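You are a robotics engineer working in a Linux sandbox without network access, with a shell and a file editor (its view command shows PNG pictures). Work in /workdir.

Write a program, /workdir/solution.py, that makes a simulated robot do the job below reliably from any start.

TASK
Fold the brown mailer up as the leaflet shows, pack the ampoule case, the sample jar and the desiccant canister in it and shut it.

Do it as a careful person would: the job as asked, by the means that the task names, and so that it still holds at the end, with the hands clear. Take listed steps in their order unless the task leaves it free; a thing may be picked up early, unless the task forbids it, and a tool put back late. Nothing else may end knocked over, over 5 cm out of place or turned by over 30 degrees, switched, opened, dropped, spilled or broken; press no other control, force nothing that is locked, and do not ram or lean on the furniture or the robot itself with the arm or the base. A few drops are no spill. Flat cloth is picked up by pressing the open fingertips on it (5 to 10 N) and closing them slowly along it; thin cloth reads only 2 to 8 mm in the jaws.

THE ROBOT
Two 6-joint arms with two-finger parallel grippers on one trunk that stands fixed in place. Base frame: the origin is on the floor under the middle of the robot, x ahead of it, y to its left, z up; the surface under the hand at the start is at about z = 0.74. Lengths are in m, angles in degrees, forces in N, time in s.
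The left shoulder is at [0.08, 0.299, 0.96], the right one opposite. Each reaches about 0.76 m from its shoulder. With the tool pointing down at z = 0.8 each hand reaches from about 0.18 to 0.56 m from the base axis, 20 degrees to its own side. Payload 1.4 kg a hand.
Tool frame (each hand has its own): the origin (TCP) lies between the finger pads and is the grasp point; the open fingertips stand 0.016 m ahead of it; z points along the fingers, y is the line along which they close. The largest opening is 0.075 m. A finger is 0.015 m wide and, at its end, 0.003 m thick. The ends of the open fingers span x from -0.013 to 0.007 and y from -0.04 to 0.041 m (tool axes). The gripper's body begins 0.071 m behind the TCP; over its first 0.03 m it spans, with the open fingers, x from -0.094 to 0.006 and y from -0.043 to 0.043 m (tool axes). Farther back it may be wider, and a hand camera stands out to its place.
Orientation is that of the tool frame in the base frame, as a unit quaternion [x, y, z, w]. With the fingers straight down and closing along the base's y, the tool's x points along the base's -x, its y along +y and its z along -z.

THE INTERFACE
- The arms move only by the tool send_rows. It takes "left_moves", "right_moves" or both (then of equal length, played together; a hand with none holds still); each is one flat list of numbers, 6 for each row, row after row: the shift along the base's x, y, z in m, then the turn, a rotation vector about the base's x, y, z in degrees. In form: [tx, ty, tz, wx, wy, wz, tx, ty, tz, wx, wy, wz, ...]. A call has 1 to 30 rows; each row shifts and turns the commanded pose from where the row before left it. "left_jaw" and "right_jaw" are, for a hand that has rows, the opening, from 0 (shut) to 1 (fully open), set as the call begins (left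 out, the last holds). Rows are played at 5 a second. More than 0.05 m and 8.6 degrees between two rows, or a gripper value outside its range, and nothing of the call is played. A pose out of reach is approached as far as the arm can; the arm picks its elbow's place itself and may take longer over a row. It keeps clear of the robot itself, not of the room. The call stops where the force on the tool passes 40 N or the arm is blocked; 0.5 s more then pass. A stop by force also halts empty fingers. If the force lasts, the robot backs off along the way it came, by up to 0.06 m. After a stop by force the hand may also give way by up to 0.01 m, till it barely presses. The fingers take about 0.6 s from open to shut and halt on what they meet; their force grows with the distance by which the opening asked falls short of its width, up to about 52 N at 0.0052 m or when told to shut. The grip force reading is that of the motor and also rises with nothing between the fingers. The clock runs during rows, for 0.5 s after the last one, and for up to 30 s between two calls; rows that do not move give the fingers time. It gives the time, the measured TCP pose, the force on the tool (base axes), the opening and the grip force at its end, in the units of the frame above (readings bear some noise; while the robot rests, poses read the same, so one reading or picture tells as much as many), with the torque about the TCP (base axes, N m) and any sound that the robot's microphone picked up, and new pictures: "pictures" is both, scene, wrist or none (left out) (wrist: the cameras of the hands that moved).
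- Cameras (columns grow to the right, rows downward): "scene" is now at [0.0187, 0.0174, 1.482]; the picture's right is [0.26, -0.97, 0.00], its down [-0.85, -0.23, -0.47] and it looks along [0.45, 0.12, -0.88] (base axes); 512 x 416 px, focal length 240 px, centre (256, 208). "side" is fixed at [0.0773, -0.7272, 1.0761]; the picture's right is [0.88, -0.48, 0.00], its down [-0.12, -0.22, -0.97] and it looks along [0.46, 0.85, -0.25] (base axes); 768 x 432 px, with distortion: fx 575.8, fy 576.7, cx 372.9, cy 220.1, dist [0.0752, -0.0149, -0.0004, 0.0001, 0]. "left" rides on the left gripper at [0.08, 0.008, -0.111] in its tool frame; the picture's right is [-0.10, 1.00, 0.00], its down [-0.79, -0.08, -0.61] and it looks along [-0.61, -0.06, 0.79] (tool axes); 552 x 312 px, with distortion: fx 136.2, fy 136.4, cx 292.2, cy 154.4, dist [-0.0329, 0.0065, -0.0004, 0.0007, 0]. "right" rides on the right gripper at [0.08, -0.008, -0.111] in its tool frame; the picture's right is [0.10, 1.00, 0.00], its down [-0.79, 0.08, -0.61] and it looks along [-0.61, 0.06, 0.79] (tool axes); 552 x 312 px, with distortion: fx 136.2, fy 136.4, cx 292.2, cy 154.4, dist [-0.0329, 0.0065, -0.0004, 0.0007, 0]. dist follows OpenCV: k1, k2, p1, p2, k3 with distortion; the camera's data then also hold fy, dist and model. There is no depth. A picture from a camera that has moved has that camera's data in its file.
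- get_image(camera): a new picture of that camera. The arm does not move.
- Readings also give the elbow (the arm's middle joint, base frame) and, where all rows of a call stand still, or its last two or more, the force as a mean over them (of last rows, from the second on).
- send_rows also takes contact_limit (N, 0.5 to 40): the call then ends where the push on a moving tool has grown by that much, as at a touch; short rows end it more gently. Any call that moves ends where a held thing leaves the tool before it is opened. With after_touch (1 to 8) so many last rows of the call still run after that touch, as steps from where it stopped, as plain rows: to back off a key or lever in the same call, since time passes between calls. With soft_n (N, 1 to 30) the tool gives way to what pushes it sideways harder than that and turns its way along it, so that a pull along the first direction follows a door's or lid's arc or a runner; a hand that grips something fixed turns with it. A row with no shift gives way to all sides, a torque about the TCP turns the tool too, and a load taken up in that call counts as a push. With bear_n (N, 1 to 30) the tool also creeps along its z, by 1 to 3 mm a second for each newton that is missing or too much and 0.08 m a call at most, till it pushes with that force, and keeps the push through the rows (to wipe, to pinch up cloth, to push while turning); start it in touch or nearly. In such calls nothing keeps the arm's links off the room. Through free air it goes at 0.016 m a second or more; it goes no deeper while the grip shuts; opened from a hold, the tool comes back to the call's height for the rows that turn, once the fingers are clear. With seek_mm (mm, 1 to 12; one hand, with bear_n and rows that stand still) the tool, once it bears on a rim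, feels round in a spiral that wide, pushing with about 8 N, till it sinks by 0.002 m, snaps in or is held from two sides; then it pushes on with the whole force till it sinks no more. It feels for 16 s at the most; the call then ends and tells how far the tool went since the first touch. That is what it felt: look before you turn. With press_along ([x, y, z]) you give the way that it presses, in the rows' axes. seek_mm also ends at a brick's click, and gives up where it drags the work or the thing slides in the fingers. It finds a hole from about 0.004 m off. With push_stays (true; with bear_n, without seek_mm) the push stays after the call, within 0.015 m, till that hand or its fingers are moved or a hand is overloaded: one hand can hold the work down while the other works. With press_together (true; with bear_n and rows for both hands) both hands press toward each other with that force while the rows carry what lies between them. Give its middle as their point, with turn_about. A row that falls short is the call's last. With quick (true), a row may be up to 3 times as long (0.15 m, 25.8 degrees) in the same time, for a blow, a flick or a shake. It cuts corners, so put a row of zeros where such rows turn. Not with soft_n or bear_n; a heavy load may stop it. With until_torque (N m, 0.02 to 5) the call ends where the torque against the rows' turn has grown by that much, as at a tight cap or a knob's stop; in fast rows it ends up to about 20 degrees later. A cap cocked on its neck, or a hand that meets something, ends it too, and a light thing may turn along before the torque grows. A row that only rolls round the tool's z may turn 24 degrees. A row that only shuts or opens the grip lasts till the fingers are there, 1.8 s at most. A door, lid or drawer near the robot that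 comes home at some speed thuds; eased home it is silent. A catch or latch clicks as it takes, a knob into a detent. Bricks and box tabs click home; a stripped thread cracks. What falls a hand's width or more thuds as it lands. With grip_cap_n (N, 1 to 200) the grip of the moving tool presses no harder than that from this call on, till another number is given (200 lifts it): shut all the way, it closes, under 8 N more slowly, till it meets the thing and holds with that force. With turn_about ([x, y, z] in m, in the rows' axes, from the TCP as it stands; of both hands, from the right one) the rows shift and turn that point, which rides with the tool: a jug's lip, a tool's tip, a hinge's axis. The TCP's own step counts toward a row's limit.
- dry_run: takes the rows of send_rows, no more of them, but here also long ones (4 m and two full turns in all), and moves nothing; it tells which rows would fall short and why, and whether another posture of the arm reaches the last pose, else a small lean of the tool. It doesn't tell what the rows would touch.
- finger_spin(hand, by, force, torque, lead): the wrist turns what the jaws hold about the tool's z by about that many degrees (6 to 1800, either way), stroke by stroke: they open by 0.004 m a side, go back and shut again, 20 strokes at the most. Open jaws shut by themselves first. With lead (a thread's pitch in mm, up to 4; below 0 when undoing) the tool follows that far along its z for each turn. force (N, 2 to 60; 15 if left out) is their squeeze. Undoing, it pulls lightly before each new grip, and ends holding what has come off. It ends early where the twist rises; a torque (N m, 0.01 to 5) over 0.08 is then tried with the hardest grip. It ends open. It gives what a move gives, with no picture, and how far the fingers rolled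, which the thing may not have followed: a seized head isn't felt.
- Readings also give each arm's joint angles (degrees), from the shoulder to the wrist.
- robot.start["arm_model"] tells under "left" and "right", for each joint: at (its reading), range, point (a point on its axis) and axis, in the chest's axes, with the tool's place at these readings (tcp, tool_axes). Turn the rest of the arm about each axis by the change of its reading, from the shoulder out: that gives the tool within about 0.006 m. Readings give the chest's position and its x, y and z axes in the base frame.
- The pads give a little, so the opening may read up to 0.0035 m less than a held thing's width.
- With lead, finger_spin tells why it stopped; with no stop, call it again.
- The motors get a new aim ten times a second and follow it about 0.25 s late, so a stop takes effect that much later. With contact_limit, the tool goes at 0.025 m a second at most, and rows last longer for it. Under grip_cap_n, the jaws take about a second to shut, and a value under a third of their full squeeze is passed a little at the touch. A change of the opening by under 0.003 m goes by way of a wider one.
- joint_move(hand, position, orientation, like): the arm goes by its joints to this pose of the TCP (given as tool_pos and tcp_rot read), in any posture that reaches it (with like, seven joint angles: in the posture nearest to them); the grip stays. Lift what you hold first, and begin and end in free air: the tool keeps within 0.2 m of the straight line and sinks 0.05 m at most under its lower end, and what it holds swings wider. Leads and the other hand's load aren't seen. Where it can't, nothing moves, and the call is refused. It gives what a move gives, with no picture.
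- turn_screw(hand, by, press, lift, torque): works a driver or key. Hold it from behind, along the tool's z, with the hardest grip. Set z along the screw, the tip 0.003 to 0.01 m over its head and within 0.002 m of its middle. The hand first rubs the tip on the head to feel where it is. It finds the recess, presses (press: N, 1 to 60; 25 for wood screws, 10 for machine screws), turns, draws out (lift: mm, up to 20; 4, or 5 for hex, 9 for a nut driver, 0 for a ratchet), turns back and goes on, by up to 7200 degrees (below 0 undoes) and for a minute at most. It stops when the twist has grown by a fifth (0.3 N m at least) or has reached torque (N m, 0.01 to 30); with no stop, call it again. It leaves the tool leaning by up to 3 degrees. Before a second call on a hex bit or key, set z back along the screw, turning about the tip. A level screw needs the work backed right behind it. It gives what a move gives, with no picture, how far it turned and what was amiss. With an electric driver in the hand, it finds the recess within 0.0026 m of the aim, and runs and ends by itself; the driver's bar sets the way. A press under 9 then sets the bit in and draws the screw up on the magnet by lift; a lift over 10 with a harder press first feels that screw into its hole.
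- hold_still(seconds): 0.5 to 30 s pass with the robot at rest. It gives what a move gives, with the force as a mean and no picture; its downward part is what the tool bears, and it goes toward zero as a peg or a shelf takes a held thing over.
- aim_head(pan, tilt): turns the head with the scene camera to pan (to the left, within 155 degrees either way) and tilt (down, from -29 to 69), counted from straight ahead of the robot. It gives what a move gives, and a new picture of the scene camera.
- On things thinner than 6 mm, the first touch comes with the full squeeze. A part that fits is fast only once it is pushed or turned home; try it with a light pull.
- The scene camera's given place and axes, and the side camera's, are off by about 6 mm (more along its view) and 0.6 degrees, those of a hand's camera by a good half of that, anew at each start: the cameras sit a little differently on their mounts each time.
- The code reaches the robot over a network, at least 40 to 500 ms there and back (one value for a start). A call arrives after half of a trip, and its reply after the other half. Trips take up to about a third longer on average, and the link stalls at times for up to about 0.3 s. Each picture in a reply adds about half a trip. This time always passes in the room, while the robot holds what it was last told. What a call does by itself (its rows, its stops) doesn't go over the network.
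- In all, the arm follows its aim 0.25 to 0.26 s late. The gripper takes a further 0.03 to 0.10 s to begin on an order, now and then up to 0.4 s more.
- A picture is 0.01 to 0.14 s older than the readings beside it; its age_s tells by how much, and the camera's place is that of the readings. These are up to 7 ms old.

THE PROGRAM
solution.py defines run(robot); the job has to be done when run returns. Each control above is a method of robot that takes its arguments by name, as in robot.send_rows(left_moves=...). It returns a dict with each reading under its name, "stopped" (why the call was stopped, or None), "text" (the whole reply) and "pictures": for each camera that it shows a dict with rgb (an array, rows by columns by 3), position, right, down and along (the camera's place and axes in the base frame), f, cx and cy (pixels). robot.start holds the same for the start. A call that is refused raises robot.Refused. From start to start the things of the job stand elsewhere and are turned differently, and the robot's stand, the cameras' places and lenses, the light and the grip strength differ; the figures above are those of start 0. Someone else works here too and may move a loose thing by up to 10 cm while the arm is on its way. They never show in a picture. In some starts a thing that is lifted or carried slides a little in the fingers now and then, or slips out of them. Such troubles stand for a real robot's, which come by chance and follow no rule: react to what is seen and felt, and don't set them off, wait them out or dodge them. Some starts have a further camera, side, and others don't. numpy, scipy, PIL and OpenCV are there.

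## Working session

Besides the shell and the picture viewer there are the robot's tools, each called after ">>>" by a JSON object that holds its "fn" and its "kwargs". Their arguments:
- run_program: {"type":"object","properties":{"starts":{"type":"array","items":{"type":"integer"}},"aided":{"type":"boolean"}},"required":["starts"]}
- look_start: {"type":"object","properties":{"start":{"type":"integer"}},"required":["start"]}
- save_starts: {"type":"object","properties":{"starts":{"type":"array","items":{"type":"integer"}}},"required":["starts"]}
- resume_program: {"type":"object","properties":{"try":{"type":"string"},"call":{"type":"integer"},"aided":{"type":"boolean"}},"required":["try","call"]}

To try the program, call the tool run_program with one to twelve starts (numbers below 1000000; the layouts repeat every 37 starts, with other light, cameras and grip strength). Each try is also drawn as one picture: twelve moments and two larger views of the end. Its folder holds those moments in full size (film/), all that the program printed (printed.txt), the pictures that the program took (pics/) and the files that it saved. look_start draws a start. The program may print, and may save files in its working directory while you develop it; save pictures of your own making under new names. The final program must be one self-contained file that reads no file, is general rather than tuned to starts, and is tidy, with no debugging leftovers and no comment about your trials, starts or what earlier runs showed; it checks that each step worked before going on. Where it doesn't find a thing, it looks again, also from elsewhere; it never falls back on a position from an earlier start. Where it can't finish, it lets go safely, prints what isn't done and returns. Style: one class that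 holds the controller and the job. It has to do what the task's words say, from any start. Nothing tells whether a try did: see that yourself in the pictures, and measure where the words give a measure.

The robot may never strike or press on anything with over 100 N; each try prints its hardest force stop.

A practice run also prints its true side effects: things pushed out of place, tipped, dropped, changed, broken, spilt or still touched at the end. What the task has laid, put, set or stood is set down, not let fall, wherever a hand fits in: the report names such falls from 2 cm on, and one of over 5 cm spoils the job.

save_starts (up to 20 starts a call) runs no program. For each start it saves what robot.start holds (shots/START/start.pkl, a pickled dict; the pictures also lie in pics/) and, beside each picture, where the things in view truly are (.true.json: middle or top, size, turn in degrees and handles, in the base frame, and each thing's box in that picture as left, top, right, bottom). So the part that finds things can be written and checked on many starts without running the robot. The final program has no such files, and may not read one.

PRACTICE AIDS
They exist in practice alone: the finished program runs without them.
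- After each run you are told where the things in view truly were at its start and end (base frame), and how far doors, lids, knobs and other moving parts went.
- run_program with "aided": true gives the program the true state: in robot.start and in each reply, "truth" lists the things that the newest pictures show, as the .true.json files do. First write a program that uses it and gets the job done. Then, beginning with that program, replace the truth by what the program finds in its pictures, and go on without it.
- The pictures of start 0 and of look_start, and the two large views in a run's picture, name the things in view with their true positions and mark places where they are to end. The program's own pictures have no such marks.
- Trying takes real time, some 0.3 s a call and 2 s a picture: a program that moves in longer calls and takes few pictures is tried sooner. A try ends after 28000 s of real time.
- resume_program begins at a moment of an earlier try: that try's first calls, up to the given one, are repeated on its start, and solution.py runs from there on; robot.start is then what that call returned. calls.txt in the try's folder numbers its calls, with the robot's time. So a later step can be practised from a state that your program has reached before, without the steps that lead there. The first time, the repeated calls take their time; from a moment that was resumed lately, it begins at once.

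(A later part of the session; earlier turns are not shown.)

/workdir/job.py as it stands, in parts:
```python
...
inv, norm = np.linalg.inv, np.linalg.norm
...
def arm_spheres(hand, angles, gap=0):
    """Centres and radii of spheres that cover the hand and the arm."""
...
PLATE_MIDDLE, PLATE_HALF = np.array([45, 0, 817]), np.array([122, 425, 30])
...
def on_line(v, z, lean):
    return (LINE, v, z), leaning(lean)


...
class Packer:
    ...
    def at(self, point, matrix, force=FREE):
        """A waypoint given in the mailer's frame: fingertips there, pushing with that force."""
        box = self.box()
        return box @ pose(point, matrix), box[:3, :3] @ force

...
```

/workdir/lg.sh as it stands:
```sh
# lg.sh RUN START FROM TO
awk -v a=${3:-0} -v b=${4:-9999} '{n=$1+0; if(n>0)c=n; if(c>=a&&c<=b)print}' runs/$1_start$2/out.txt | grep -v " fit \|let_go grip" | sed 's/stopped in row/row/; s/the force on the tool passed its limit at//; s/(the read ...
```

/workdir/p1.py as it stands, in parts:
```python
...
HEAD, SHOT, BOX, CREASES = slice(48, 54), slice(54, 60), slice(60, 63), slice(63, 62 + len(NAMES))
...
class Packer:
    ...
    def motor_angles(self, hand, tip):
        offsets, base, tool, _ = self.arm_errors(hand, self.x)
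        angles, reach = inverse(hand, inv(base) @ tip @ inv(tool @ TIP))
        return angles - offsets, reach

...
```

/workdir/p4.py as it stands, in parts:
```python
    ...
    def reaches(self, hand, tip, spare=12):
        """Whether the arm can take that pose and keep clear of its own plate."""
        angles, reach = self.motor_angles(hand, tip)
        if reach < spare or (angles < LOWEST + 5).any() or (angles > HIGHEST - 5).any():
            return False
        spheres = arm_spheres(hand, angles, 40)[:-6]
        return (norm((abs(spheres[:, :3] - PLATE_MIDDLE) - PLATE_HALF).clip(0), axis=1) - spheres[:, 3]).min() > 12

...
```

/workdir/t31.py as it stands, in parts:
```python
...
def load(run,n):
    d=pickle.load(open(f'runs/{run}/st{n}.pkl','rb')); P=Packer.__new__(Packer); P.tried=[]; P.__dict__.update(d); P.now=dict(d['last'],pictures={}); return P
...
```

```bash
cd /workdir; cat p0.py | sed -n 1,311p
```

```text
"""Fold a roll-end mailer, pack it and shut it.  Lengths are in mm, angles in degrees, forces in N."""
import itertools
import re

import cv2
import numpy as np
from scipy.ndimage import map_coordinates
from scipy.spatial.distance import cdist
from scipy.spatial.transform import Rotation

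inv, norm = np.linalg.inv, np.linalg.norm
TABLE = 740.0
FREE = np.zeros(3)                                            # no force

# ---------------------------------------------------------------- geometry


def rot(vector):
    return cv2.Rodrigues(np.radians(np.asarray(vector, float)))[0]


def rotvec(matrix):
    return Rotation.from_matrix(matrix[:3, :3]).as_rotvec(degrees=True)


def pose(position=(0, 0, 0), matrix=np.eye(3)):
    out = np.eye(4)
    out[:3, :3], out[:3, 3] = matrix, position
    return out


def nudge(six):
    return pose(six[:3], rot(six[3:]))


def about(point, vector):
    matrix = rot(vector)
    return pose(point - matrix @ point, matrix)


def apply(frame, points):
    return np.asarray(points, float) @ frame[:3, :3].T + frame[:3, 3]


def shifted(frame, shift):
    return pose(frame[:3, 3] + shift, frame[:3, :3])


def on_table(place):
    """The frame at (x, y, yaw)."""
    return pose((place[0], place[1], TABLE), rot((0, 0, place[2])))


def way(frame, force=(0, 0, 0)):
    """A frame as a waypoint."""
    return frame[:3, 3], frame[:3, :3], force


def blend(a, b, t):
    return pose(a[:3, 3] + t * (b[:3, 3] - a[:3, 3]), rot(t * rotvec(b @ inv(a))) @ a[:3, :3])


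def wrap(angle):
    return (angle + 180) % 360 - 180


def cosd(angle):
    return np.cos(np.radians(angle))


def sind(angle):
    return np.sin(np.radians(angle))


def atand(y, x):
    return np.degrees(np.arctan2(y, x))


def ramp(value, low, high):
    return np.clip((value - low) / (high - low), 0, 1)


def attitude(heading, pitch=0, lean=0):
    """Hand whose camera looks along heading; pitch swings its tip ahead, lean swings it to the left."""
    return rot((0, 0, heading)) @ rot((lean, 0, 0)) @ rot((0, 180 - pitch, 0))


def project(picture, points):
    """Pixels of points given in the camera's frame."""
    depth = np.maximum(points[..., 2], 1e-3)
    a, b = points[..., 0] / depth, points[..., 1] / depth
    if 'dist' in picture:
        k1, k2, p1, p2, k3 = picture['dist']
        r = np.minimum(a * a + b * b, 8)
        s = 1 + r * (k1 + r * (k2 + r * k3))
        a, b = a * s + 2 * p1 * a * b + p2 * (r + 2 * a * a), b * s + p1 * (r + 2 * b * b) + 2 * p2 * a * b
    return np.stack([picture['f'] * a + picture['cx'], picture.get('fy', picture['f']) * b + picture['cy']], -1)


def sample(image, pixels, outside=np.nan):
    return map_coordinates(image, [pixels[..., 1], pixels[..., 0]], order=1, cval=outside)


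# ---------------------------------------------------------------- the arms

HANDS = ('left', 'right')
SIDE, OTHER = {'left': 1, 'right': -1}, {'left': 'right', 'right': 'left'}
TIP = pose((1, -0.7, 16))                                     # middle of the fingertips in the tool frame
UPPER, FORE, FORE_BEND = 264.0, np.hypot(245, 60), atand(60, 245)
STIFFNESS = np.radians([80, 70, 80, 16, 16, 10]) * 1000       # N mm per degree
FRICTION = np.array([0.3, 0.72, 0.52, 0.48, 0.52, 0.45])      # degrees by which each joint trails
FLEX = 0.09                                                   # give of the links, as a share of the joints'
PAD_GIVE = 0.03                                               # mm by which the jaws read less for each N of grip
MOST_GIVE = 140                                               # a hand that trails by more counts as blocked
LOWEST, HIGHEST = np.array([-148, -88, 2, -88, 2, -118]), np.array([173, 118, 175, 88, 178, 118])
# A finger's outline as its camera sees it: height along the tool, thickness, slanted edge.
FINGER = np.array([[12, 6, 0, -6, -12, -20, -28, -36, -44],
                   [3.22, 4.19, 5.25, 6.31, 7.55, 10.74, 14.08, 17.43, 20.77],
                   [-7.28, -12.69, -17.86, -21.71, -25.56, -30.65, -35.86, -41.87, -47.39]]).T
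# Points on the outline of the shut fingers, from their tips.
SHUT = np.array([(x, s * np.interp(-z, -FINGER[:, 0], FINGER[:, 1]), z - 16)
                 for z in range(16, -45, -2) for s in (1, -1)
                 for x in (5, np.interp(-z, -FINGER[:, 0], FINGER[:, 2]) - 1)])


def forward(hand, angles):
    """Tool pose, and a point on and the direction of each joint's axis."""
    s = SIDE[hand]
    points = np.array([[60, 300 * s, 920], [80, 300 * s, 960], [80, 300 * s, 1224], [325, 300 * s, 1284],
                       [399, 300 * s, 1284], [399, 300 * s, 1284]], float)
    axes = np.array([[0, 0, -s], [0, 1, 0], [0, 1, 0], [0, 1, 0], [0, 0, s], [-s, 0, 0]], float)
    frame = np.eye(4)
    for i, angle in enumerate(angles - np.array([0, 0, 90, 0, 90, 0])):
        step = about(points[i], axes[i] * angle)
        points[i], axes[i] = apply(frame, points[i]), frame[:3, :3] @ axes[i]
        frame = frame @ step
    return frame @ pose((565.4, 300 * s, 1240), rot((0, 90, 0))), points, axes


def inverse(hand, tool):
    """Joint angles for a tool pose, and how much reach is left."""
    s, x, z = SIDE[hand], tool[:3, 0], tool[:3, 2]
    wrist = tool[:3, 3] - 166.4 * z - 44 * x - (60, 300 * s, 960)
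    azimuth = atand(wrist[1], wrist[0])
    out, across = np.array([cosd(azimuth), sind(azimuth), 0]), np.array([-sind(azimuth), cosd(azimuth), 0])
    link = z - across * (z @ across)
    link /= norm(link)
    down = np.cross(across, link)
    r, h = (wrist - 74 * link) @ out - 20, (wrist - 74 * link)[2]
    span = min(np.hypot(r, h), UPPER + FORE - 4)
    cosine = (UPPER ** 2 + span ** 2 - FORE ** 2) / (2 * UPPER * span)
    rise = atand(h, r) + np.degrees(np.arccos(np.clip(cosine, -1, 1)))
    q2 = 90 - rise
    q3 = 90 + FORE_BEND - q2 - atand(h - UPPER * sind(rise), r - UPPER * cosd(rise))
    q4 = wrap(90 - atand(link[2], link @ out) - q2 - q3)
    q5 = 90 + s * np.degrees(np.arcsin(z @ across))
    q6 = -s * atand(np.cross(down, x) @ z, down @ x)
    return np.array([-s * azimuth, q2, q3, q4, q5, q6]), UPPER + FORE - np.hypot(r, h)


def arm_spheres(hand, angles, gap=0):
    """Centres and radii of spheres that cover the hand and the arm."""
    def chain(a, b, count):
        return list(np.linspace(a, b, count))

    tool, joints, axes = forward(hand, angles)
    parts = chain((-44, 0, -112, 35), (-44, 0, -200, 35), 4)
    parts += chain((0, 0, -125, 10), (60, 8 * SIDE[hand], -122, 10), 4)
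    for s in (1, -1):
        parts += chain((0, s * (gap / 2 + 1), 10, 7), (-22, s * (gap / 2 + 8), -52, 24), 5)
        parts += chain((-14, 26 * s, -88, 22), (-76, 26 * s, -88, 22), 3)
    parts = np.array(parts + [(88, 8 * SIDE[hand], -121, 20)])
    parts[:, :3] = apply(tool, parts[:, :3])
    links = ([joints[4] + 52 * SIDE[hand] * axes[4]] + chain(joints[4], joints[3], 3) + chain(joints[3], joints[2], 6)
             + chain(joints[2], joints[1], 6))
    return np.vstack([parts, np.c_[links, [40] * len(links)]])


def stretch(hand, places):
    """How far places lie from the upright axis of an arm's shoulder."""
    return np.hypot(places[..., 0] - 60, places[..., 1] - 300 * SIDE[hand])


def bearing(hand, place):
    return atand(place[1] - 300 * SIDE[hand], place[0] - 60)


def apart(a, b):
    """The room between two sets of spheres."""
    return (cdist(a[:, :3], b[:, :3]) - a[:, 3:] - b[:, 3]).min()


# The plate on which the arms stand.
PLATE_MIDDLE, PLATE_HALF = np.array([45, 0, 817]), np.array([122, 425, 30])

# ---------------------------------------------------------------- the mailer
# Its frame: origin under the middle of the floor, u along its length, v toward the lid, z up.

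CARD = 3.0
MIDDLE = np.array([0, 55, 0])                                 # of the flat blank
SPOTS = [(0, -80), (0, 245)] + [(s * u, v) for s in (1, -1) for u, v in   # where it may be pressed
                                ((185, 0), (122, 0), (70, -80), (55, 20), (112, 80), (50, 140), (100, 175), (50, 238))]
WALLS = ('front', 'back')
LINE = 30                                                     # the u at which the front and back walls are worked
SPRING = 1.15                                                 # N mm that each mm of a crease bears


def make_panels():
    """name: (parent, point on its crease, crease direction, anticlockwise outline) in the flat blank."""
    def both(half):
        return half + [(-u, v) for u, v in half[::-1] if u]

    panels = {'floor': (None, None, None, both([(93.3, -54), (93.3, 54)])),
              'front': ('floor', (0, -54), (-1, 0),
                        both([(0, -101.5), (7, -104.4), (10, -111.3), (90, -111.3), (90, -54)])),
              'back': ('floor', (0, 54), (1, 0), both([(90, 54), (90, 112.2)])),
              'lid': ('back', (0, 112.2), (1, 0), both([(82, 112.2), (82, 216.8)])),
              'tuck': ('lid', (0, 216.8), (1, 0), both([(77, 216.8), (77, 250), (72, 262.5), (59, 268)]))}
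    ear = [(90, 56.5), (135, 57), (138, 60), (138, 94), (118, 108.5), (90, 109.5)]
    wing = [(82, 113), (96, 118), (110, 130), (121, 146), (130, 165), (130, 193), (82, 209)]
    inner = [(158, -51), (213.5, -48.5), (213.5, -38), (216.5, -36), (216.5, -20), (213.5, -18)]
    for hand, s in (('left', -1), ('right', 1)):
        for name, parent, outline in (
                ('front ear', 'front', [(u, -v) for u, v in ear[:1] + ear[:0:-1]]), ('back ear', 'back', ear),
                ('wing', 'lid', wing), ('outer', 'floor', [(93.3, -56), (151.3, -54.5), (151.3, 54.5), (93.3, 56)]),
                ('rim', hand + ' outer', [(151.3, -51.5), (158, -51), (158, 51), (151.3, 51.5)]),
                ('inner', hand + ' rim', inner + [(u, -v) for u, v in inner[::-1]])):
            panels[hand + ' ' + name] = (parent, (s * outline[0][0], 0), (0, -s), [(s * u, v) for u, v in outline[::s]])
    return panels


PANELS = make_panels()
NAMES = list(PANELS)


def radius_of(name, points):
    """How far points of the flat blank lie from a panel's crease."""
    _, point, (a, b), _ = PANELS[name]
    return (np.asarray(points) - point) @ (-b, a)


LENGTH = {name: np.ptp(np.array(outline)[abs(radius_of(name, outline)) < 0.1] @ axis)
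          for name, (parent, _, axis, outline) in PANELS.items() if parent}


def make_blank():
    """A map of which panel lies where, points along the panels' edges, and which creases carry which panel."""
    chart = np.full((800, 900), -1, np.int16)
    edges, carried = [], np.eye(len(NAMES), dtype=bool)
    for k, (parent, _, _, outline) in enumerate(PANELS.values()):
        outline = np.array(outline, float)
        cv2.fillPoly(chart, [np.round((outline + (225, 120)) * 2).astype(np.int32)], k)
        if parent:
            carried[k] |= carried[NAMES.index(parent)]
        for a, b in zip(outline, np.roll(outline, -1, 0)):
            length = norm(b - a)
            along = (b - a) / length
            edges += [[k, *(a + t * along), along[1], -along[0]]
                      for t in np.linspace(2.5, length - 2.5, max(int(length / 5), 1)) if length > 6]
    return chart, np.array(edges), carried


CHART, EDGES, CARRIED = make_blank()
CORNERS = np.array([(u, v, CARD / 2, 1) for _, _, _, outline in PANELS.values() for u, v in outline])
CORNER_PANEL = np.array([k for k, (_, _, _, outline) in enumerate(PANELS.values()) for _ in outline])


def panel_frames(box, angles):
    """Where each panel's part of the flat blank has gone."""
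    frames = [box]
    for (parent, point, axis, _), angle in zip(list(PANELS.values())[1:], angles):
        frames.append(frames[NAMES.index(parent)] @ about(np.r_[point, CARD / 2], np.r_[axis, 0] * angle))
    return np.array(frames)


def panel_at(points):
    """The number of the panel at each of these points of the flat blank, or -1."""
    cell = np.clip(np.round((points[..., :2] + (225, 120)) * 2), 0, (899, 799)).astype(int)
    return CHART[cell[..., 1], cell[..., 0]]


def hinge_at(point, outward, rising=(0, 0, 1)):
    """A frame on a crease: x runs out along the unfolded panel, y the way it is folded."""
    return pose(point, np.array([outward, rising, np.cross(outward, rising)], float).T)


def around(hinge, angle, radius, matrix, back=0, push=0, grip=0):
    """A waypoint behind a panel at that angle, pushing it on, and toward its crease with grip."""
    frame = hinge @ pose(matrix=rot((0, 0, angle)))
    return apply(frame, (radius, -back, 0)), matrix, frame[:3, :3] @ (-grip, push, 0)


def leaning(lean):
    """A hand beside the mailer that lies across; its fingers lean toward the front wall."""
    return attitude(180, 0, lean)


def on_line(v, z, lean):
    return (LINE, v, z), leaning(lean)


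def first_hit(frames, eye, points):
    """For rays from the eye through points: where they first meet card, as a share of the way to the point."""
    best = np.full(len(points), np.inf)
    for k, frame in enumerate(inv(frames)):
        a, ray = apply(frame, eye), (points - eye) @ frame[:3, :3].T
        t = (CARD / 2 - a[2]) / np.where(abs(ray[:, 2]) < 1e-6, 1e-6, ray[:, 2])
        best = np.where((panel_at(a + t[:, None] * ray) == k) & (t > 0), np.minimum(best, t), best)
    return best
```

```bash
cd /workdir; W=170 sh lg.sh 081 123 69 102 | sed 's/ jar=[^ ]*//; s/ can=[^ ]*//; s/ cas=[^ ]*//'; W=170 sh lg.sh 081 123 156 238 | sed 's/ jar=[^ ]*//; s/ can=[^ ]*//; s/ cas=[^ ]*//'; ls runs/080_start123 runs/080_start123/film
```

```text
69 SEE 442,-50,161 err -1,4,0 front=94(96) Lfe=-42(-43) Rfe=-43(-43) lid=14(14) back=-0(0) s l r 0.8s 
-- the back wall call 69 t=160 cpu=9
71 under_lid/press L 29,-19,3 e-1,3,0 F0,-1,-14 
72 under_lid R 31,252,7 e1,2,-1 F-1,-2,-1 
73 fold_back R 29,95,137 e-1,4,-4 F0,-3,1 back=14 lid=83 tuck=3
74 fold_back R 31,200,24 e1,0,-1 F0,0,0 back=0 lid=38 tuck=1
75 fold_back R 30,155,42 e0,3,1 F-1,-4,-2 lid=53 M=444,-51,162/0
76 fold_back R 17,106,17 e-13,6,0 F1,-5,-1 back=7 front=95 lid=56 Rout=0 tuck=0 M=447,-37,167/0
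77 overfold/bend R 19,95,39 e-11,4,0 F1,-5,3 back=28 lid=57
78 overfold/bend R 21,71,59 e-9,-2,9 F1,-6,0 back=55 lid=54 tuck=-1
79 overfold/bend R 24,41,68 e-6,-5,15 F0,-8,-6 back=90 lid=5 tuck=-2
80 overfold/bend R 27,18,51 e-3,-5,8 F0,-7,-7 back=116 lid=-31
81 overfold R 27,11,47 e-3,-3,9 F0,-8,-11 back=124 lid=-46 tuck=-1
82 overfold R 30,2,35 e0,-8,2 F1,-9,-22 back=140 Lbe=-9 lid=-72 Rbe=-9
84 overfold R 31,0,32 e1,-10,-1 F1,-7,-22 back=144 Lbe=-21 lid=-77 Rbe=-21
86 overfold R 32,-1,30 e2,-11,-3 F1,-6,-22 back=147 Lbe=-28 lid=-80 Rbe=-28 M=446,-38,167/0
88 overfold R 32,-1,29 e2,-12,-4 F1,-6,-22 back=148 Lbe=-33 lid=-82 Rbe=-33
91 overfold R 31,75,43 e1,3,-1 F-1,-3,-1 back=87 lid=-46 Rbe=-21
92 fold_back R 32,293,58 e2,3,-2 F-1,-3,-1 back=84
93 fold_back/release L 29,-27,83 e-1,-5,-1 F1,0,1 back=83 Lbe=-21
94 SEARCH 445,-45,167
94 SEE 445,-34,167 err -1,4,0 back=83(83) Lbe=-27 Rbe=-23 lid=-45(-46) tuck=-5(-1) front=94(95) s l r 1.5s 
== stage 4 call 94 t=238
-- turning the mailer call 94 t=238 cpu=11
96 carry/fly R 36,-43,73 e1,6,-9 F1,1,3 g30 
97 carry R 36,-47,38 e1,4,0 F0,0,1 g30 
98 carry/pinch grip 2.6/55N back=82 M=445,-40,167/0
99 carry R 44,49,37 e2,3,0 F0,0,0 g3 back=81 front=94 M=443,-39,-90/0
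100 carry grip 29.6/0N 
102 SEE 443,-35,-90 err 0,4,0 s l r 0.3s 
== stage 5 call 102 t=262
-- the right ears call 102 t=262 cpu=12
156 SEE 440,-35,-89 err -1,4,0 Lfe=103(101) Lbe=93(95) front=77(78) back=64(65) lid=-45 s l r 0.6s 
-- the right side call 156 t=370 cpu=13
158 hold_floor L -42,-2,12 e0,-2,-1 F-2,-2,2 
159 hold_floor L -41,-3,5 e1,-3,-1 F-2,-1,-13 
161 square_ear R 90,-39,32 e0,-5,-3 F1,0,1 g34 
162 square_ear/pinch grip 2.2/55N Rfe=90
163 square_ear R 92,-30,27 e2,-3,-1 F0,-1,0 g2 front=93
164 square_ear R 91,-31,29 e1,-3,-1 F0,0,1 g2 front=90 Rfe=89
165 leave_ear grip 24.1/0N Rfe=87
168 square_ear R 90,37,39 e0,-2,-1 F0,0,1 g34 
169 square_ear/pinch grip 2.1/55N Rbe=90
170 square_ear R 90,19,28 e0,-4,0 F0,1,-2 g2 back=93
171 square_ear R 92,21,28 e2,-3,-2 F0,0,1 g2 back=90
172 leave_floor L -45,-4,92 e-3,0,-3 F-1,-1,1 
174 crease_side R 115,21,18 e2,-2,-1 F-1,0,-2 g2 Rbe=87 Rout=54 M=449,-75,-93/54
175 crease_side R 92,21,29 e2,-3,-1 F0,0,-1 g2 Rbe=84 Rfe=86 Rout=25 M=451,-36,-95/0
176 leave_ear grip 24.2/0N back=84
178 SEE 451,-32,-95 err 0,4,0 Rout=25(25) front=88(90) back=84(84) s l r 0.5s 
-- the left side call 178 t=414 cpu=14
180 hold_floor R 44,-5,13 e2,-5,0 F0,0,0 
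181 hold_floor R 42,-5,5 e0,-5,-1 F1,0,-14 
183 square_ear L -90,-30,29 e0,-1,-2 F0,-1,1 g34 
184 square_ear/pinch grip 1.9/55N Lfe=90
185 square_ear L -92,-28,28 e-2,-2,0 F0,-1,0 g2 front=92 Lfe=91 Rfe=87 Rout=19
186 square_ear L -90,-30,30 e0,-2,1 F0,0,1 g2 front=90 Lfe=90
187 leave_ear grip 23.9/0N 
190 square_ear L -92,25,31 e-2,-2,-1 F0,-1,1 g34 
191 square_ear/pinch grip 2.0/55N Lbe=89
192 square_ear L -91,20,26 e-1,-2,-2 F0,0,-1 g2 back=92 Lbe=90 Rbe=83 Rout=3
193 square_ear L -93,21,26 e-3,-3,-3 F0,-2,2 g2 back=90 Rbe=84 Rout=13
194 leave_floor R 43,-7,94 e1,-3,-1 F0,0,0 
196 crease_side L -116,22,18 e-3,0,-1 F1,-1,-2 g2 back=89 Lbe=86 Lout=55 M=464,1,-90/55
197 crease_side L -93,22,28 e-3,-2,-2 F0,-1,0 g2 back=90 Lbe=84 Lout=26 M=463,-39,-88/0
198 leave_ear grip 24.0/0N back=84 M=463,-40,-88/0
200 SEARCH 465,-45,-88
200 SEE 462,-33,-89 err -1,7,-1 Lout=26(26) front=90(90) back=83(84) s l r 0.7s 
-- locking the right side call 200 t=455 cpu=15
202 hold_floor R 42,-4,15 e0,-4,2 F0,0,0 
203 hold_floor R 43,-5,5 e1,-5,-1 F0,0,-15 
204 square_ear/fly L -92,-28,75 e-2,0,-2 F0,-1,2 g34 M=463,-39,-88/0
205 square_ear L -92,-31,29 e-2,-3,0 F0,-1,2 g34 
206 square_ear/pinch grip 2.0/55N front=89 Lout=25 M=463,-39,-89/0
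207 square_ear L -90,-28,29 e0,-1,1 F-1,-1,0 g2 front=92
208 square_ear L -90,-29,30 e0,-1,1 F-1,-1,2 g2 front=89
209 leave_ear grip 23.9/0N 
212 square_ear L -91,27,30 e-1,-1,-3 F-1,-2,2 g34 
213 square_ear/pinch grip 2.3/55N Lbe=89
214 square_ear L -89,22,26 e1,-1,-2 F-1,-1,-1 g2 back=92 Lbe=90 Rbe=83 Rout=2
215 square_ear L -92,23,26 e-2,-1,-3 F-1,-2,2 g2 back=90 Lbe=89 Rbe=84 Rout=12 M=463,-38,-88/0
216 leave_floor R 42,-8,94 e0,-4,-1 F0,1,0 
217 leave_ear grip 23.8/0N back=84
219 look_at_side/stand_by L -175,-14,125 e-2,-6,-5 F0,0,3 g24 R 167,-18,129 e-2,-3,-1 F0,0,0 
219 SEE 463,-33,-89 err 0,5,-1 Rout=13(12) Rrim=-1(0) Rinn=-1(-0) front=90(89) back=83(84) s l r 1.0s 
-- locking the right side call 219 t=487 cpu=16
221 hold_floor R 41,-1,13 e-1,-1,0 F0,0,0 
222 hold_floor R 42,-2,5 e0,-2,-1 F1,-1,-14 
224 square_ear L -92,-32,29 e-2,-4,0 F-1,-1,2 g34 
225 square_ear/pinch grip 1.9/55N M=462,-38,-89/0
226 square_ear L -91,-28,27 e-1,-2,-1 F0,-1,0 g2 front=92
227 square_ear L -90,-30,29 e0,-2,-1 F-1,-1,2 g2 front=90 M=463,-38,-89/0
228 leave_ear grip 24.2/0N Lfe=87
231 square_ear L -94,27,33 e-4,0,0 F0,-1,1 g34 
232 square_ear/pinch grip 2.0/55N 
233 square_ear L -89,22,29 e1,-1,1 F0,0,-2 g2 back=93 Lbe=90 Rbe=83 Rout=2
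234 square_ear L -92,23,29 e-2,-1,0 F0,-1,1 g2 back=90 Rout=11
235 leave_floor R 42,-6,94 e0,-2,-1 F0,0,0 M=462,-38,-89/0
236 leave_ear grip 23.9/0N back=84
238 SEE 462,-32,-89 err 0,6,0 Rout=13(11) Rrim=-2(0) Rinn=-0(-0) front=90(90) back=83(84) s l r 1.0s 
-- locking the right side call 238 t=519 cpu=18
runs/080_start123:
calls.txt
film
film.png
pics
printed.txt
solution.py

runs/080_start123/film:
00_0s.png
01_11s.png
02_33s.png
03_60s.png
04_87s.png
05_116s.png
06_151s.png
07_194s.png
08_230s.png
09_315s.png
10_375s.png
11_413s.png
```

```bash
cd /workdir; sed -n 66,130p runs/080_start123/calls.txt | cut -c1-140; ls runs/080_start123/pics | tr '\n' ' ' | sed 's/[0-9a-z_]*\.json//g'; grep -h -B0 "SEE.* back=.*Lbe" runs/07[89]_start*/out.txt | sed 's/.*\(back=[^ ]*\).*/\1/' | tr '\n' ' '
```

```text
66 153.9 s send_rows
67 156.5 s send_rows
68 160.1 s send_rows
69 161.4 s send_rows
70 162.6 s send_rows
71 164.2 s send_rows
72 165.3 s send_rows
73 166.5 s send_rows
74 168.0 s send_rows
75 169.1 s send_rows
76 170.5 s send_rows
77 171.9 s send_rows
78 173.2 s send_rows
79 174.2 s send_rows
80 175.8 s send_rows
81 184.3 s hold_still
82 185.1 s send_rows
83 193.7 s hold_still
84 194.4 s send_rows
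85 203.0 s hold_still
86 203.7 s send_rows
87 212.3 s hold_still
88 217.9 s hold_still
89 220.2 s send_rows
90 222.4 s send_rows
91 224.6 s send_rows
92 229.0 s send_rows
93 229.9 s joint_move
94 229.9 s get_image
95 230.1 s get_image
96 230.2 s get_image
97 235.2 s send_rows
98 237.1 s send_rows
99 237.9 s send_rows
100 240.2 s send_rows
101 242.8 s send_rows
102 246.4 s send_rows
103 247.5 s send_rows
104 248.7 s send_rows
105 250.3 s send_rows
106 251.4 s send_rows
107 252.6 s send_rows
108 254.0 s send_rows
109 255.4 s send_rows
110 256.7 s send_rows
111 258.1 s send_rows
112 259.5 s send_rows
113 260.5 s send_rows
114 261.8 s send_rows
115 270.4 s hold_still
116 271.4 s send_rows
117 279.9 s hold_still
118 280.7 s send_rows
119 289.2 s hold_still
120 290.0 s send_rows
121 298.6 s hold_still
122 304.1 s hold_still
123 306.5 s send_rows
124 308.7 s send_rows
125 310.4 s send_rows
126 314.8 s send_rows
127 315.7 s joint_move
128 315.8 s get_image
129 315.9 s get_image
130 315.9 s get_image
 000_left.png  000_right.png  000_scene.png  000_side.png  002_scene.png  003_left.png  003_right.png  003_scene.png  004_left.png  004_right.png  004_scene.png  005_left.png  005_right.png  005_scene.png  006_left.png  006_right.png  006_scene.png  008_right.png  010_right.png  019_right.png  019_scene.png  020_left.png  022_left.png  024_left.png  033_left.png  033_scene.png  034_right.png  035_left.png  035_right.png  035_scene.png  042_left.png  042_right.png  042_scene.png  055_left.png  055_right.png  055_scene.png  076_left.png  076_right.png  076_scene.png  113_left.png  113_right.png  113_scene.png  115_scene.png  116_left.png  117_right.png  152_left.png  152_right.png  152_scene.png  154_scene.png  155_left.png  156_right.png  190_left.png  190_right.png  190_scene.png  192_scene.png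  193_left.png  194_right.png back=89(89) -- back=90(90) -- back=89(90) -- back=88(89) -- back=90(90) -- back=90(90) -- back=90(91) -- back=89(90) -- back=90(90) -- back=90(90) -- back=89(89) -- back=91(91) -- back=89(90) -- back=90(91) -- back=89(89) -- back=89(90) -- back=89(90) -- back=88(89) -- back=91(90) -- back=90(91) -- back=89(90) -- back=91(91) -- back=90(90) -- back=89(90) 
```

View /workdir/runs/080_start123/film.png

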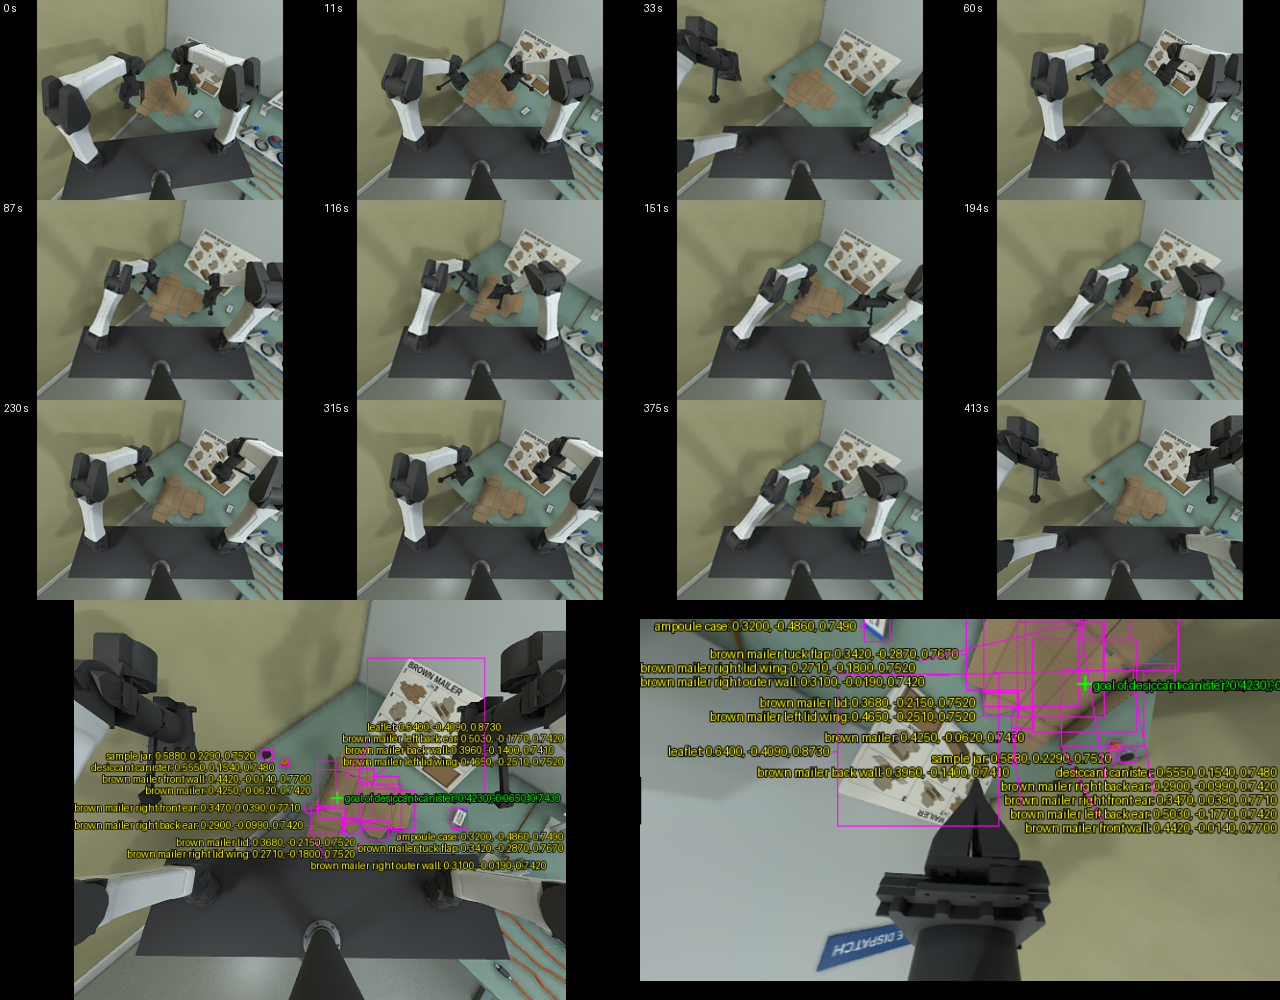

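```bash
cd /workdir; sed -n 50,68p runs/080_start123/calls.txt | tr '\n' ';'; echo; sed -n 66,80p runs/081_start123/calls.txt | tr '\n' ';'; python -c "
import cv2,numpy as np
a=[cv2.imread('runs/080_start123/film/%s.png'%n) for n in ('04_87s','06_151s','07_194s','10_375s')]
print(a[0].shape)
h,w=a[0].shape[:2]
a=[cv2.resize(x[int(.2*h):int(.75*h),int(.35*w):w],None,fx=2,fy=2,interpolation=cv2.INTER_CUBIC) for x in a]
cv2.imwrite('v/a.png',np.vstack([np.hstack(a[:2]),np.hstack(a[2:])]))"
```

```text
50 113.8 s send_rows;51 115.1 s send_rows;52 116.2 s send_rows;53 117.4 s send_rows;54 118.6 s send_rows;55 119.5 s send_rows;56 120.7 s send_rows;57 129.3 s hold_still;58 134.8 s hold_still;59 136.8 s send_rows;60 137.8 s send_rows;61 139.3 s send_rows;62 143.7 s send_rows;63 148.7 s send_rows;64 150.7 s send_rows;65 151.5 s send_rows;66 153.9 s send_rows;67 156.5 s send_rows;68 160.1 s send_rows;
66 153.3 s send_rows;67 154.3 s send_rows;68 155.8 s send_rows;69 159.8 s send_rows;70 164.9 s send_rows;71 166.9 s send_rows;72 168.8 s send_rows;73 171.1 s send_rows;74 173.7 s send_rows;75 177.3 s send_rows;76 178.4 s send_rows;77 179.6 s send_rows;78 180.8 s send_rows;79 182.0 s send_rows;80 183.2 s send_rows;(400, 640, 3)
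```

View /workdir/v/a.png

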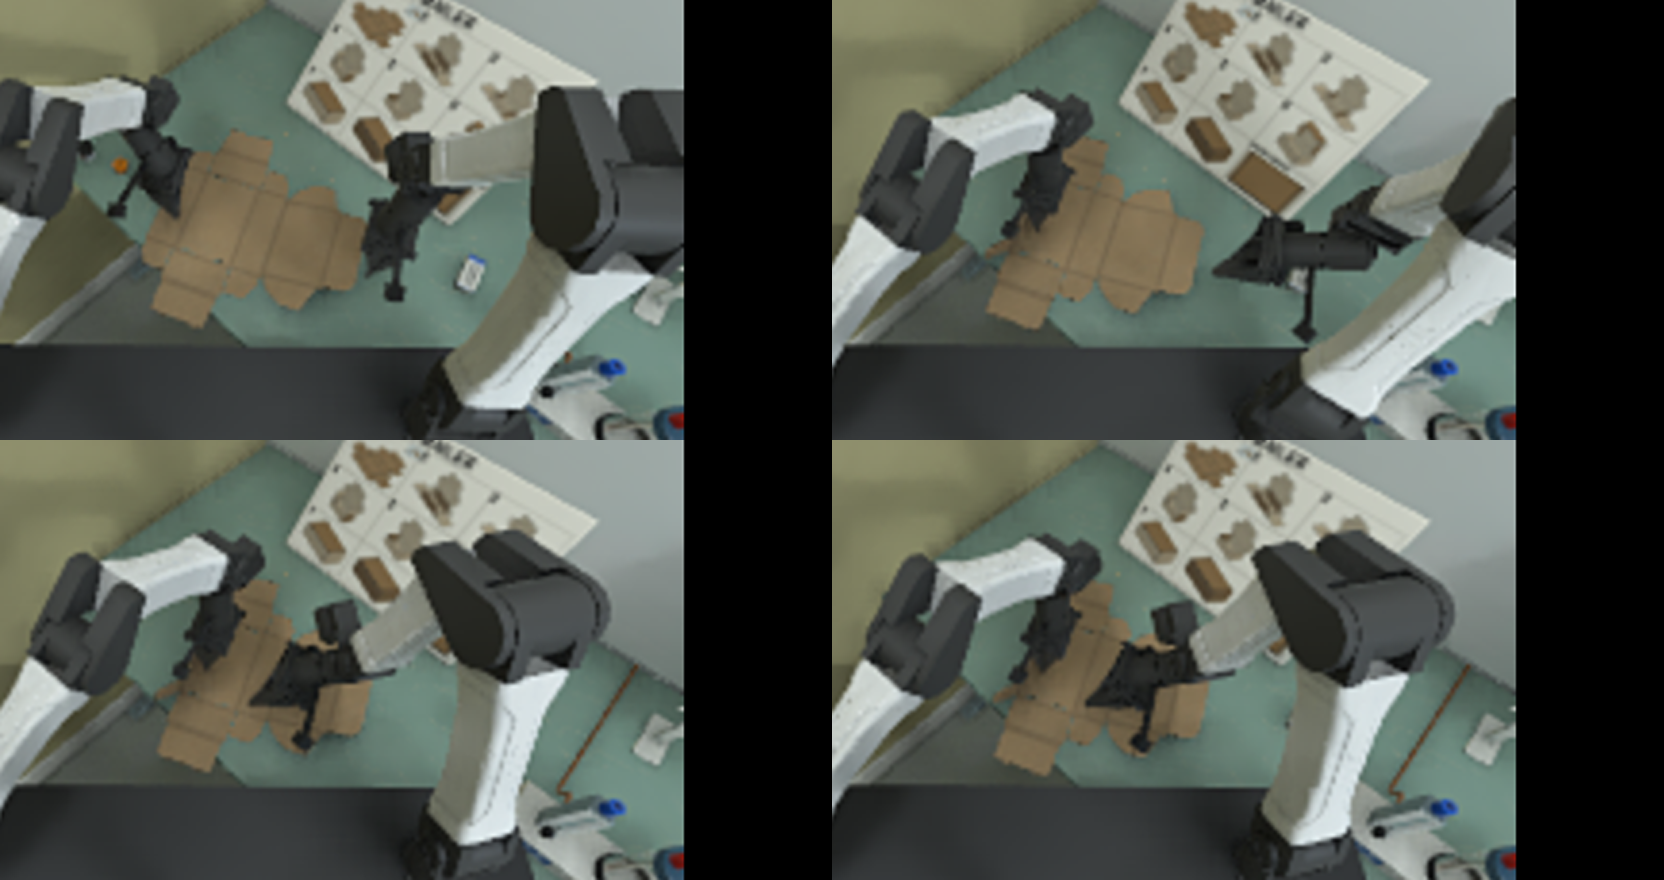

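```bash
cd /workdir; cat > t37.py <<'E'
import pickle,glob,re
for f in sorted(glob.glob('runs/07[6-9]_start*/log.pkl')+glob.glob('runs/06[4-9]_start*/log.pkl')+glob.glob('runs/08*_start*/log.pkl')):
    L=pickle.load(open(f,'rb')); t=0
    for n,name,k,r in L:
        if 'short by' in r['text']:
            rows=max(len(k.get(h+'_moves',[])) for h in('left','right'))//6
            print(f[5:18],n,rows,'rows dt=%.1f'%(r['time']-t),'stopped',r['stopped'] and r['stopped'][:30],[l[:260] for l in r['text'].split('\n') if 'short by' in l])
        t=r['time']
E
python t37.py | tail -20
```

```text
Traceback (most recent call last):
  File "/workdir/t37.py", line 8, in <module>
    t=r['time']
      ~^^^^^^^^
KeyError: 'time'
```

```bash
cd /workdir; sed -i "s/t=r\['time'\]$/t=r.get('time',t)/; s/in r\['text'\]:/in r.get('text',''):/" t37.py; python t37.py | tail -20
```

```text
077_start42/l 28 13 rows dt=1.4 stopped None ['left hand out of reach, approached as far as the arm can: row 2 (row 2: the arm would meet the other arm; short by 0.009 m and 1.0 degrees)', 'right hand out of reach, approached as far as the arm can: row 2 (row 2: the arm would meet the other arm; short by 0.022 m and 0.0 degrees)']
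077_start42/l 29 8 rows dt=1.3 stopped None ['left hand out of reach, approached as far as the arm can: row 1 (row 1: the arm would meet the other arm; short by 0.028 m and 6.0 degrees)']
077_start42/l 30 14 rows dt=1.3 stopped None ['right hand out of reach, approached as far as the arm can: row 1 (row 1: the arm would meet the other arm; short by 0.035 m and 1.0 degrees)']
077_start42/l 31 10 rows dt=1.0 stopped None ["left hand out of reach, approached as far as the arm can: row 1 (row 1: the arm can't take that pose from this posture; short by 0.038 m and 2.0 degrees)"]
078_start60/l 372 10 rows dt=2.2 stopped None ['left hand out of reach, approached as far as the arm can: row 5 (row 5: joint 4 at its end (1 is at the shoulder); short by 0.014 m and 3.0 degrees)']
```

```bash
cd /workdir; python - <<'E'
import pickle
L=pickle.load(open('runs/078_start60/log.pkl','rb'))
for n,name,k,r in L:
    if n==372: print(r['text']); print([a for a in r])
E
```

```text
time: 1047.7
left_tool_pos: [0.4829, 0.0399, 0.8989]
left_tcp_rot: [0.625, 0.768, -0.12, 0.073]
left_force: [-7.8, 4.4, -1.7]
left_wrist_torque: [-0.17, -0.21, 0.01]
left_finger_gap: 0.0299
left_finger_force: 0.0
left_joint angles: [30.3, 63.1, 0.0, 26.0, 84.6, 75.2, -47.2]
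left_elbow: [0.2825, 0.1704, 1.0787]
left hand out of reach, approached as far as the arm can: row 5 (row 5: joint 4 at its end (1 is at the shoulder); short by 0.014 m and 3.0 degrees)
right_tool_pos: [0.3179, -0.2936, 1.0724]
right_tcp_rot: [-0.001, 0.968, -0.014, 0.25]
right_force: [2.5, 1.4, 1.2]
right_wrist_torque: [-0.01, -0.01, 0.05]
right_finger_gap: 0.0747
right_finger_force: 0.0
right_joint angles: [2.9, -16.4, 0.0, 99.0, 68.6, 92.9, 2.0]
right_elbow: [0.0027, -0.3066, 1.2146]
left joints allow a turn about the tool's z of: [70.0, 0.0]
chest position: [0.0001, 0.0001, 0.9598]
chest axes: [[1.0, 0.0, 0.0], [0.0, 1.0, 0.0], [0.0, 0.0, 1.0]]
head pan, tilt: [0.0, 62.0]
['stopped', 'text', 'time', 'left_tool_pos', 'left_tcp_rot', 'left_force', 'left_wrist_torque', 'left_finger_gap', 'left_finger_force', 'left_joint angles', 'left_elbow', 'left hand out of reach, approached as far as the arm can', 'right_tool_pos', 'right_tcp_rot', 'right_force', 'right_wrist_torque', 'right_finger_gap', 'right_finger_force', 'right_joint angles', 'right_elbow', "left joints allow a turn about the tool's z of", 'chest position', 'chest axes', 'head pan, tilt', 'truth']
```

```bash
cd /workdir; ls runs/081_start123/st*.pkl | head -20; cat > t38.py <<'E'
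from dev import *
d=pickle.load(open('runs/081_start123/st69.pkl','rb'))
P=Packer.__new__(Packer); P.__dict__.update(d)
for place in ((442,-50,161),(425,-62,160),(425,-58,160)):
    P.x[BOX]=place
    for v,z in ((285,50),(283,15),(272,7),(250,8),(290,60)):
        tip=P.at(*on_line(v,z,55))[0]; q,r=P.motor_angles('right',tip); s=arm_spheres('right',q,40)[:-6]
        dd=norm((abs(s[:, :3] - PLATE_MIDDLE) - PLATE_HALF).clip(0), axis=1) - s[:, 3]
        print(place,v,z,q,'%.0f'%r,'plate %.0f'%dd.min(),dd.argmin(),P.reaches('right',tip))
E
python t38.py; sed -n 1,110p p1.py
```

```text
runs/081_start123/st0.pkl
runs/081_start123/st102.pkl
runs/081_start123/st128.pkl
runs/081_start123/st156.pkl
runs/081_start123/st17.pkl
runs/081_start123/st178.pkl
runs/081_start123/st200.pkl
runs/081_start123/st219.pkl
runs/081_start123/st238.pkl
runs/081_start123/st257.pkl
runs/081_start123/st276.pkl
runs/081_start123/st29.pkl
runs/081_start123/st302.pkl
runs/081_start123/st34.pkl
runs/081_start123/st39.pkl
runs/081_start123/st52.pkl
runs/081_start123/st6.pkl
runs/081_start123/st69.pkl
runs/081_start123/st94.pkl
(442, -50, 161) 285 50 [-34.6  36.3 121.6  40.1  40.1 -23.5] 217 plate 12 24 False
(442, -50, 161) 283 15 [-34.3  43.  121.6  33.2  40.  -23. ] 216 plate 8 24 False
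(442, -50, 161) 272 7 [-32.2  43.8 123.   28.4  39.3 -19.8] 221 plate 11 24 False
(442, -50, 161) 250 8 [-27.9  42.1 126.   21.6  38.1 -12.9] 233 plate 20 24 True
(442, -50, 161) 290 60 [-35.5  34.9 120.8  43.4  40.4 -24.8] 213 plate 17 24 True
(425, -62, 160) 285 50 [-39.1  35.4 124.1  42.4  41.5 -28.5] 226 plate -3 24 False
(425, -62, 160) 283 15 [-38.8  42.3 124.   35.3  41.4 -28.1] 225 plate -16 24 False
(425, -62, 160) 272 7 [-36.6  43.2 125.4  30.6  40.5 -25. ] 231 plate -12 24 False
(425, -62, 160) 250 8 [-32.1  41.4 128.7  23.8  38.9 -18.1] 243 plate -3 24 False
(425, -62, 160) 290 60 [-40.   34.  123.2  45.7  41.9 -29.8] 222 plate 7 24 False
(425, -58, 160) 285 50 [-38.4  34.9 125.   41.3  41.2 -27.6] 229 plate -3 24 False
(425, -58, 160) 283 15 [-38.1  41.9 124.9  34.1  41.1 -27.1] 229 plate -16 24 False
(425, -58, 160) 272 7 [-35.9  42.8 126.3  29.3  40.2 -24. ] 234 plate -12 24 False
(425, -58, 160) 250 8 [-31.4  41.  129.5  22.4  38.7 -17. ] 246 plate -3 24 False
(425, -58, 160) 290 60 [-39.4  33.5 124.1  44.7  41.6 -28.9] 226 plate 7 24 False
# ---------------------------------------------------------------- the things to pack
# Length, width, the height at which it is looked for, and its place in the mailer.

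THINGS = {'ampoule case': (70, 30, 16, (40, 0)), 'desiccant canister': (30, 30, 11, (-10, -20)),
          'sample jar': (37, 37, 21, (-37, 16))}
LIKELY, SURE = 0.55, 0.75                                     # scores of a match
PITCH, PITCHES = 12, (12, 0, 25, 35, 43, 49, -12, -25)        # of the hand that packs, and of one that sets aside


def holding(pitch):
    """The fingertips that hold a thing, in the frame of the spot on which it stands."""
    return pose((pitch / 6 - 4, 0, 4 + 7 * abs(sind(pitch))), attitude(0, pitch))


def standing(tip):
    """The place of the thing that these fingertips hold."""
    return np.r_[apply(tip, (-4, 0, -8))[:2], atand(-tip[1, 0], -tip[0, 0])]


def hovering(tip):
    """From where the hand's camera sees the spot of these fingertips past the fingers."""
    return tip @ pose((-24, 0, -64))


# ---------------------------------------------------------------- what is estimated
# Per arm: joint offsets, base, tool and camera mount; the head camera; one picture's own error; the mailer.

ARM = {'left': slice(0, 24), 'right': slice(24, 48)}
HEAD, SHOT, BOX, CREASES = slice(48, 54), slice(54, 60), slice(60, 63), slice(63, 62 + len(NAMES))
INDEX = {name: CREASES.start + k for k, name in enumerate(NAMES[1:])}
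ARM_MEAN = [0, 0.5, 0.8, 0, 0, 0] + [0, 0, 0, 0, -0.9, 0] + [0, 0, -2, 0, 0, 0] + [0] * 6
ARM_SPREAD = ([0.4, 0.5, 0.5, 2, 1.6, 1.6] + [10, 3, 3, 0.4, 0.4, 0.4] + [1, 1, 1, 0.3, 0.3, 1]
              + [2.5, 2.5, 5, 0.25, 0.25, 0.25])
SHOT_SPREAD = [0.7] * 3 + [0.2] * 3
CAMERAS = ('scene',) + HANDS
# Postures in which the arms get to know themselves: aside, height, heading, pitch, lean and gap.
POSTURES = ((130, 130, 0, 10, 10, 75), (110, 65, 0, 0, 42, 40), (170, 70, 60, 20, 0, 20))
# Places from which the hands look for a thing that the head does not see: x, y and heading.
OUTLOOKS = ((330, 170, 100), (330, 200, 0), (400, 280, 10), (330, 150, -40))
# The part of the bench that is mapped: its middle, half its size, and the size of a cell.
BENCH = ((480, 0), (360, 680), 4)


def cells(middle, half, size):
    """The points of a level grid."""
    axes = [m + size * np.arange(-int(h / size), int(h / size) + 1) for m, h in zip(middle, half)]
    return np.stack(np.meshgrid(*axes, indexing='ij'), -1).astype(float)


def patch(u0, u1, v0, v1):
    """Points all over a level rectangle."""
    return np.array([(u, v, 0) for u in np.linspace(u0, u1, 9) for v in np.linspace(v0, v1, 9)])


def signed_distance(taken):
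    """How far each cell of the bench lies outside the taken ones."""
    return BENCH[2] * (cv2.distanceTransform(1 - taken, cv2.DIST_L2, 5) - cv2.distanceTransform(taken, cv2.DIST_L2, 5))


def brownness(tone):
    """1 for card, -1 for what is not, 0 for what is hidden, too dark to tell or may lie on card."""
    red, yellow, light = np.moveaxis(tone, -1, 0)
    card = np.minimum(ramp(red, 0.12, 0.3), ramp(yellow, -0.04, 0.12))
    lit = np.maximum(ramp(light, -1.0, -0.6), ramp(card, 0.7, 1) * ramp(light, -1.6, -1.3))
    return np.nan_to_num((2 * card - 1) * lit * (1 - ramp(yellow, 0.55, 0.7)))


class Packer:
    def __init__(self, robot):
        self.robot, self.now = robot, robot.start
        self.x = np.r_[ARM_MEAN, ARM_MEAN, np.zeros(CREASES.stop - 48)]
        self.cov = np.diag(np.r_[ARM_SPREAD, ARM_SPREAD, [5] * 3, [0.5] * 3, SHOT_SPREAD, 8, 8, 2,
                                 [0.3] * len(INDEX)] ** 2)
        self.mount = {h: inv(self.read(h)) @ self.stated(self.now['pictures'][h]) for h in HANDS}
        self.sent, self.aim, self.angles, self.slack = {}, {}, {}, {}
        self.jaw = {hand: 75 for hand in HANDS}
        self.adrift = set()                                   # hands whose last command the robot changed
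        self.clicks, self.locked = 0, set()                   # tabs heard on the side in work; sides locked
        self.creased = set()                                  # panels that were worked on to the end
        self.things, self.put = {}, {}                        # where the things are, and where they were set down
        self.tried = []                                       # grasps that did not get the thing
        self.room = self.footing = self.spare = None          # charts of the bench
        self.across = self.straight = None                    # the two places at which the mailer is worked on
        for hand in HANDS:
            self.restart(hand)

    # ------------------------------------------------------------ readings and estimates

    def read(self, hand):
        return pose(1000 * np.array(self.now[hand + '_tool_pos']),
                    Rotation.from_quat(self.now[hand + '_tcp_rot']).as_matrix())

    def gap(self, hand):
        return 1000 * self.now[hand + '_finger_gap']

    @staticmethod
    def stated(picture):
        axes = np.array([picture[k] for k in ('right', 'down', 'along')]).T
        return pose(1000 * np.array(picture['position']), Rotation.from_matrix(axes).as_matrix())

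    def arm_errors(self, hand, x):
        e, base = x[ARM[hand]], np.array([60, 300 * SIDE[hand], 920])
        return e[:6], pose(e[6:9]) @ about(base, e[9:12]), nudge(e[12:18]), nudge(e[18:])

    def tool(self, hand, angles, x):
        offsets, base, tool, _ = self.arm_errors(hand, x)
        return base @ forward(hand, angles + offsets)[0] @ tool

    def tip(self, hand):
        """Where the fingertips really are."""
```

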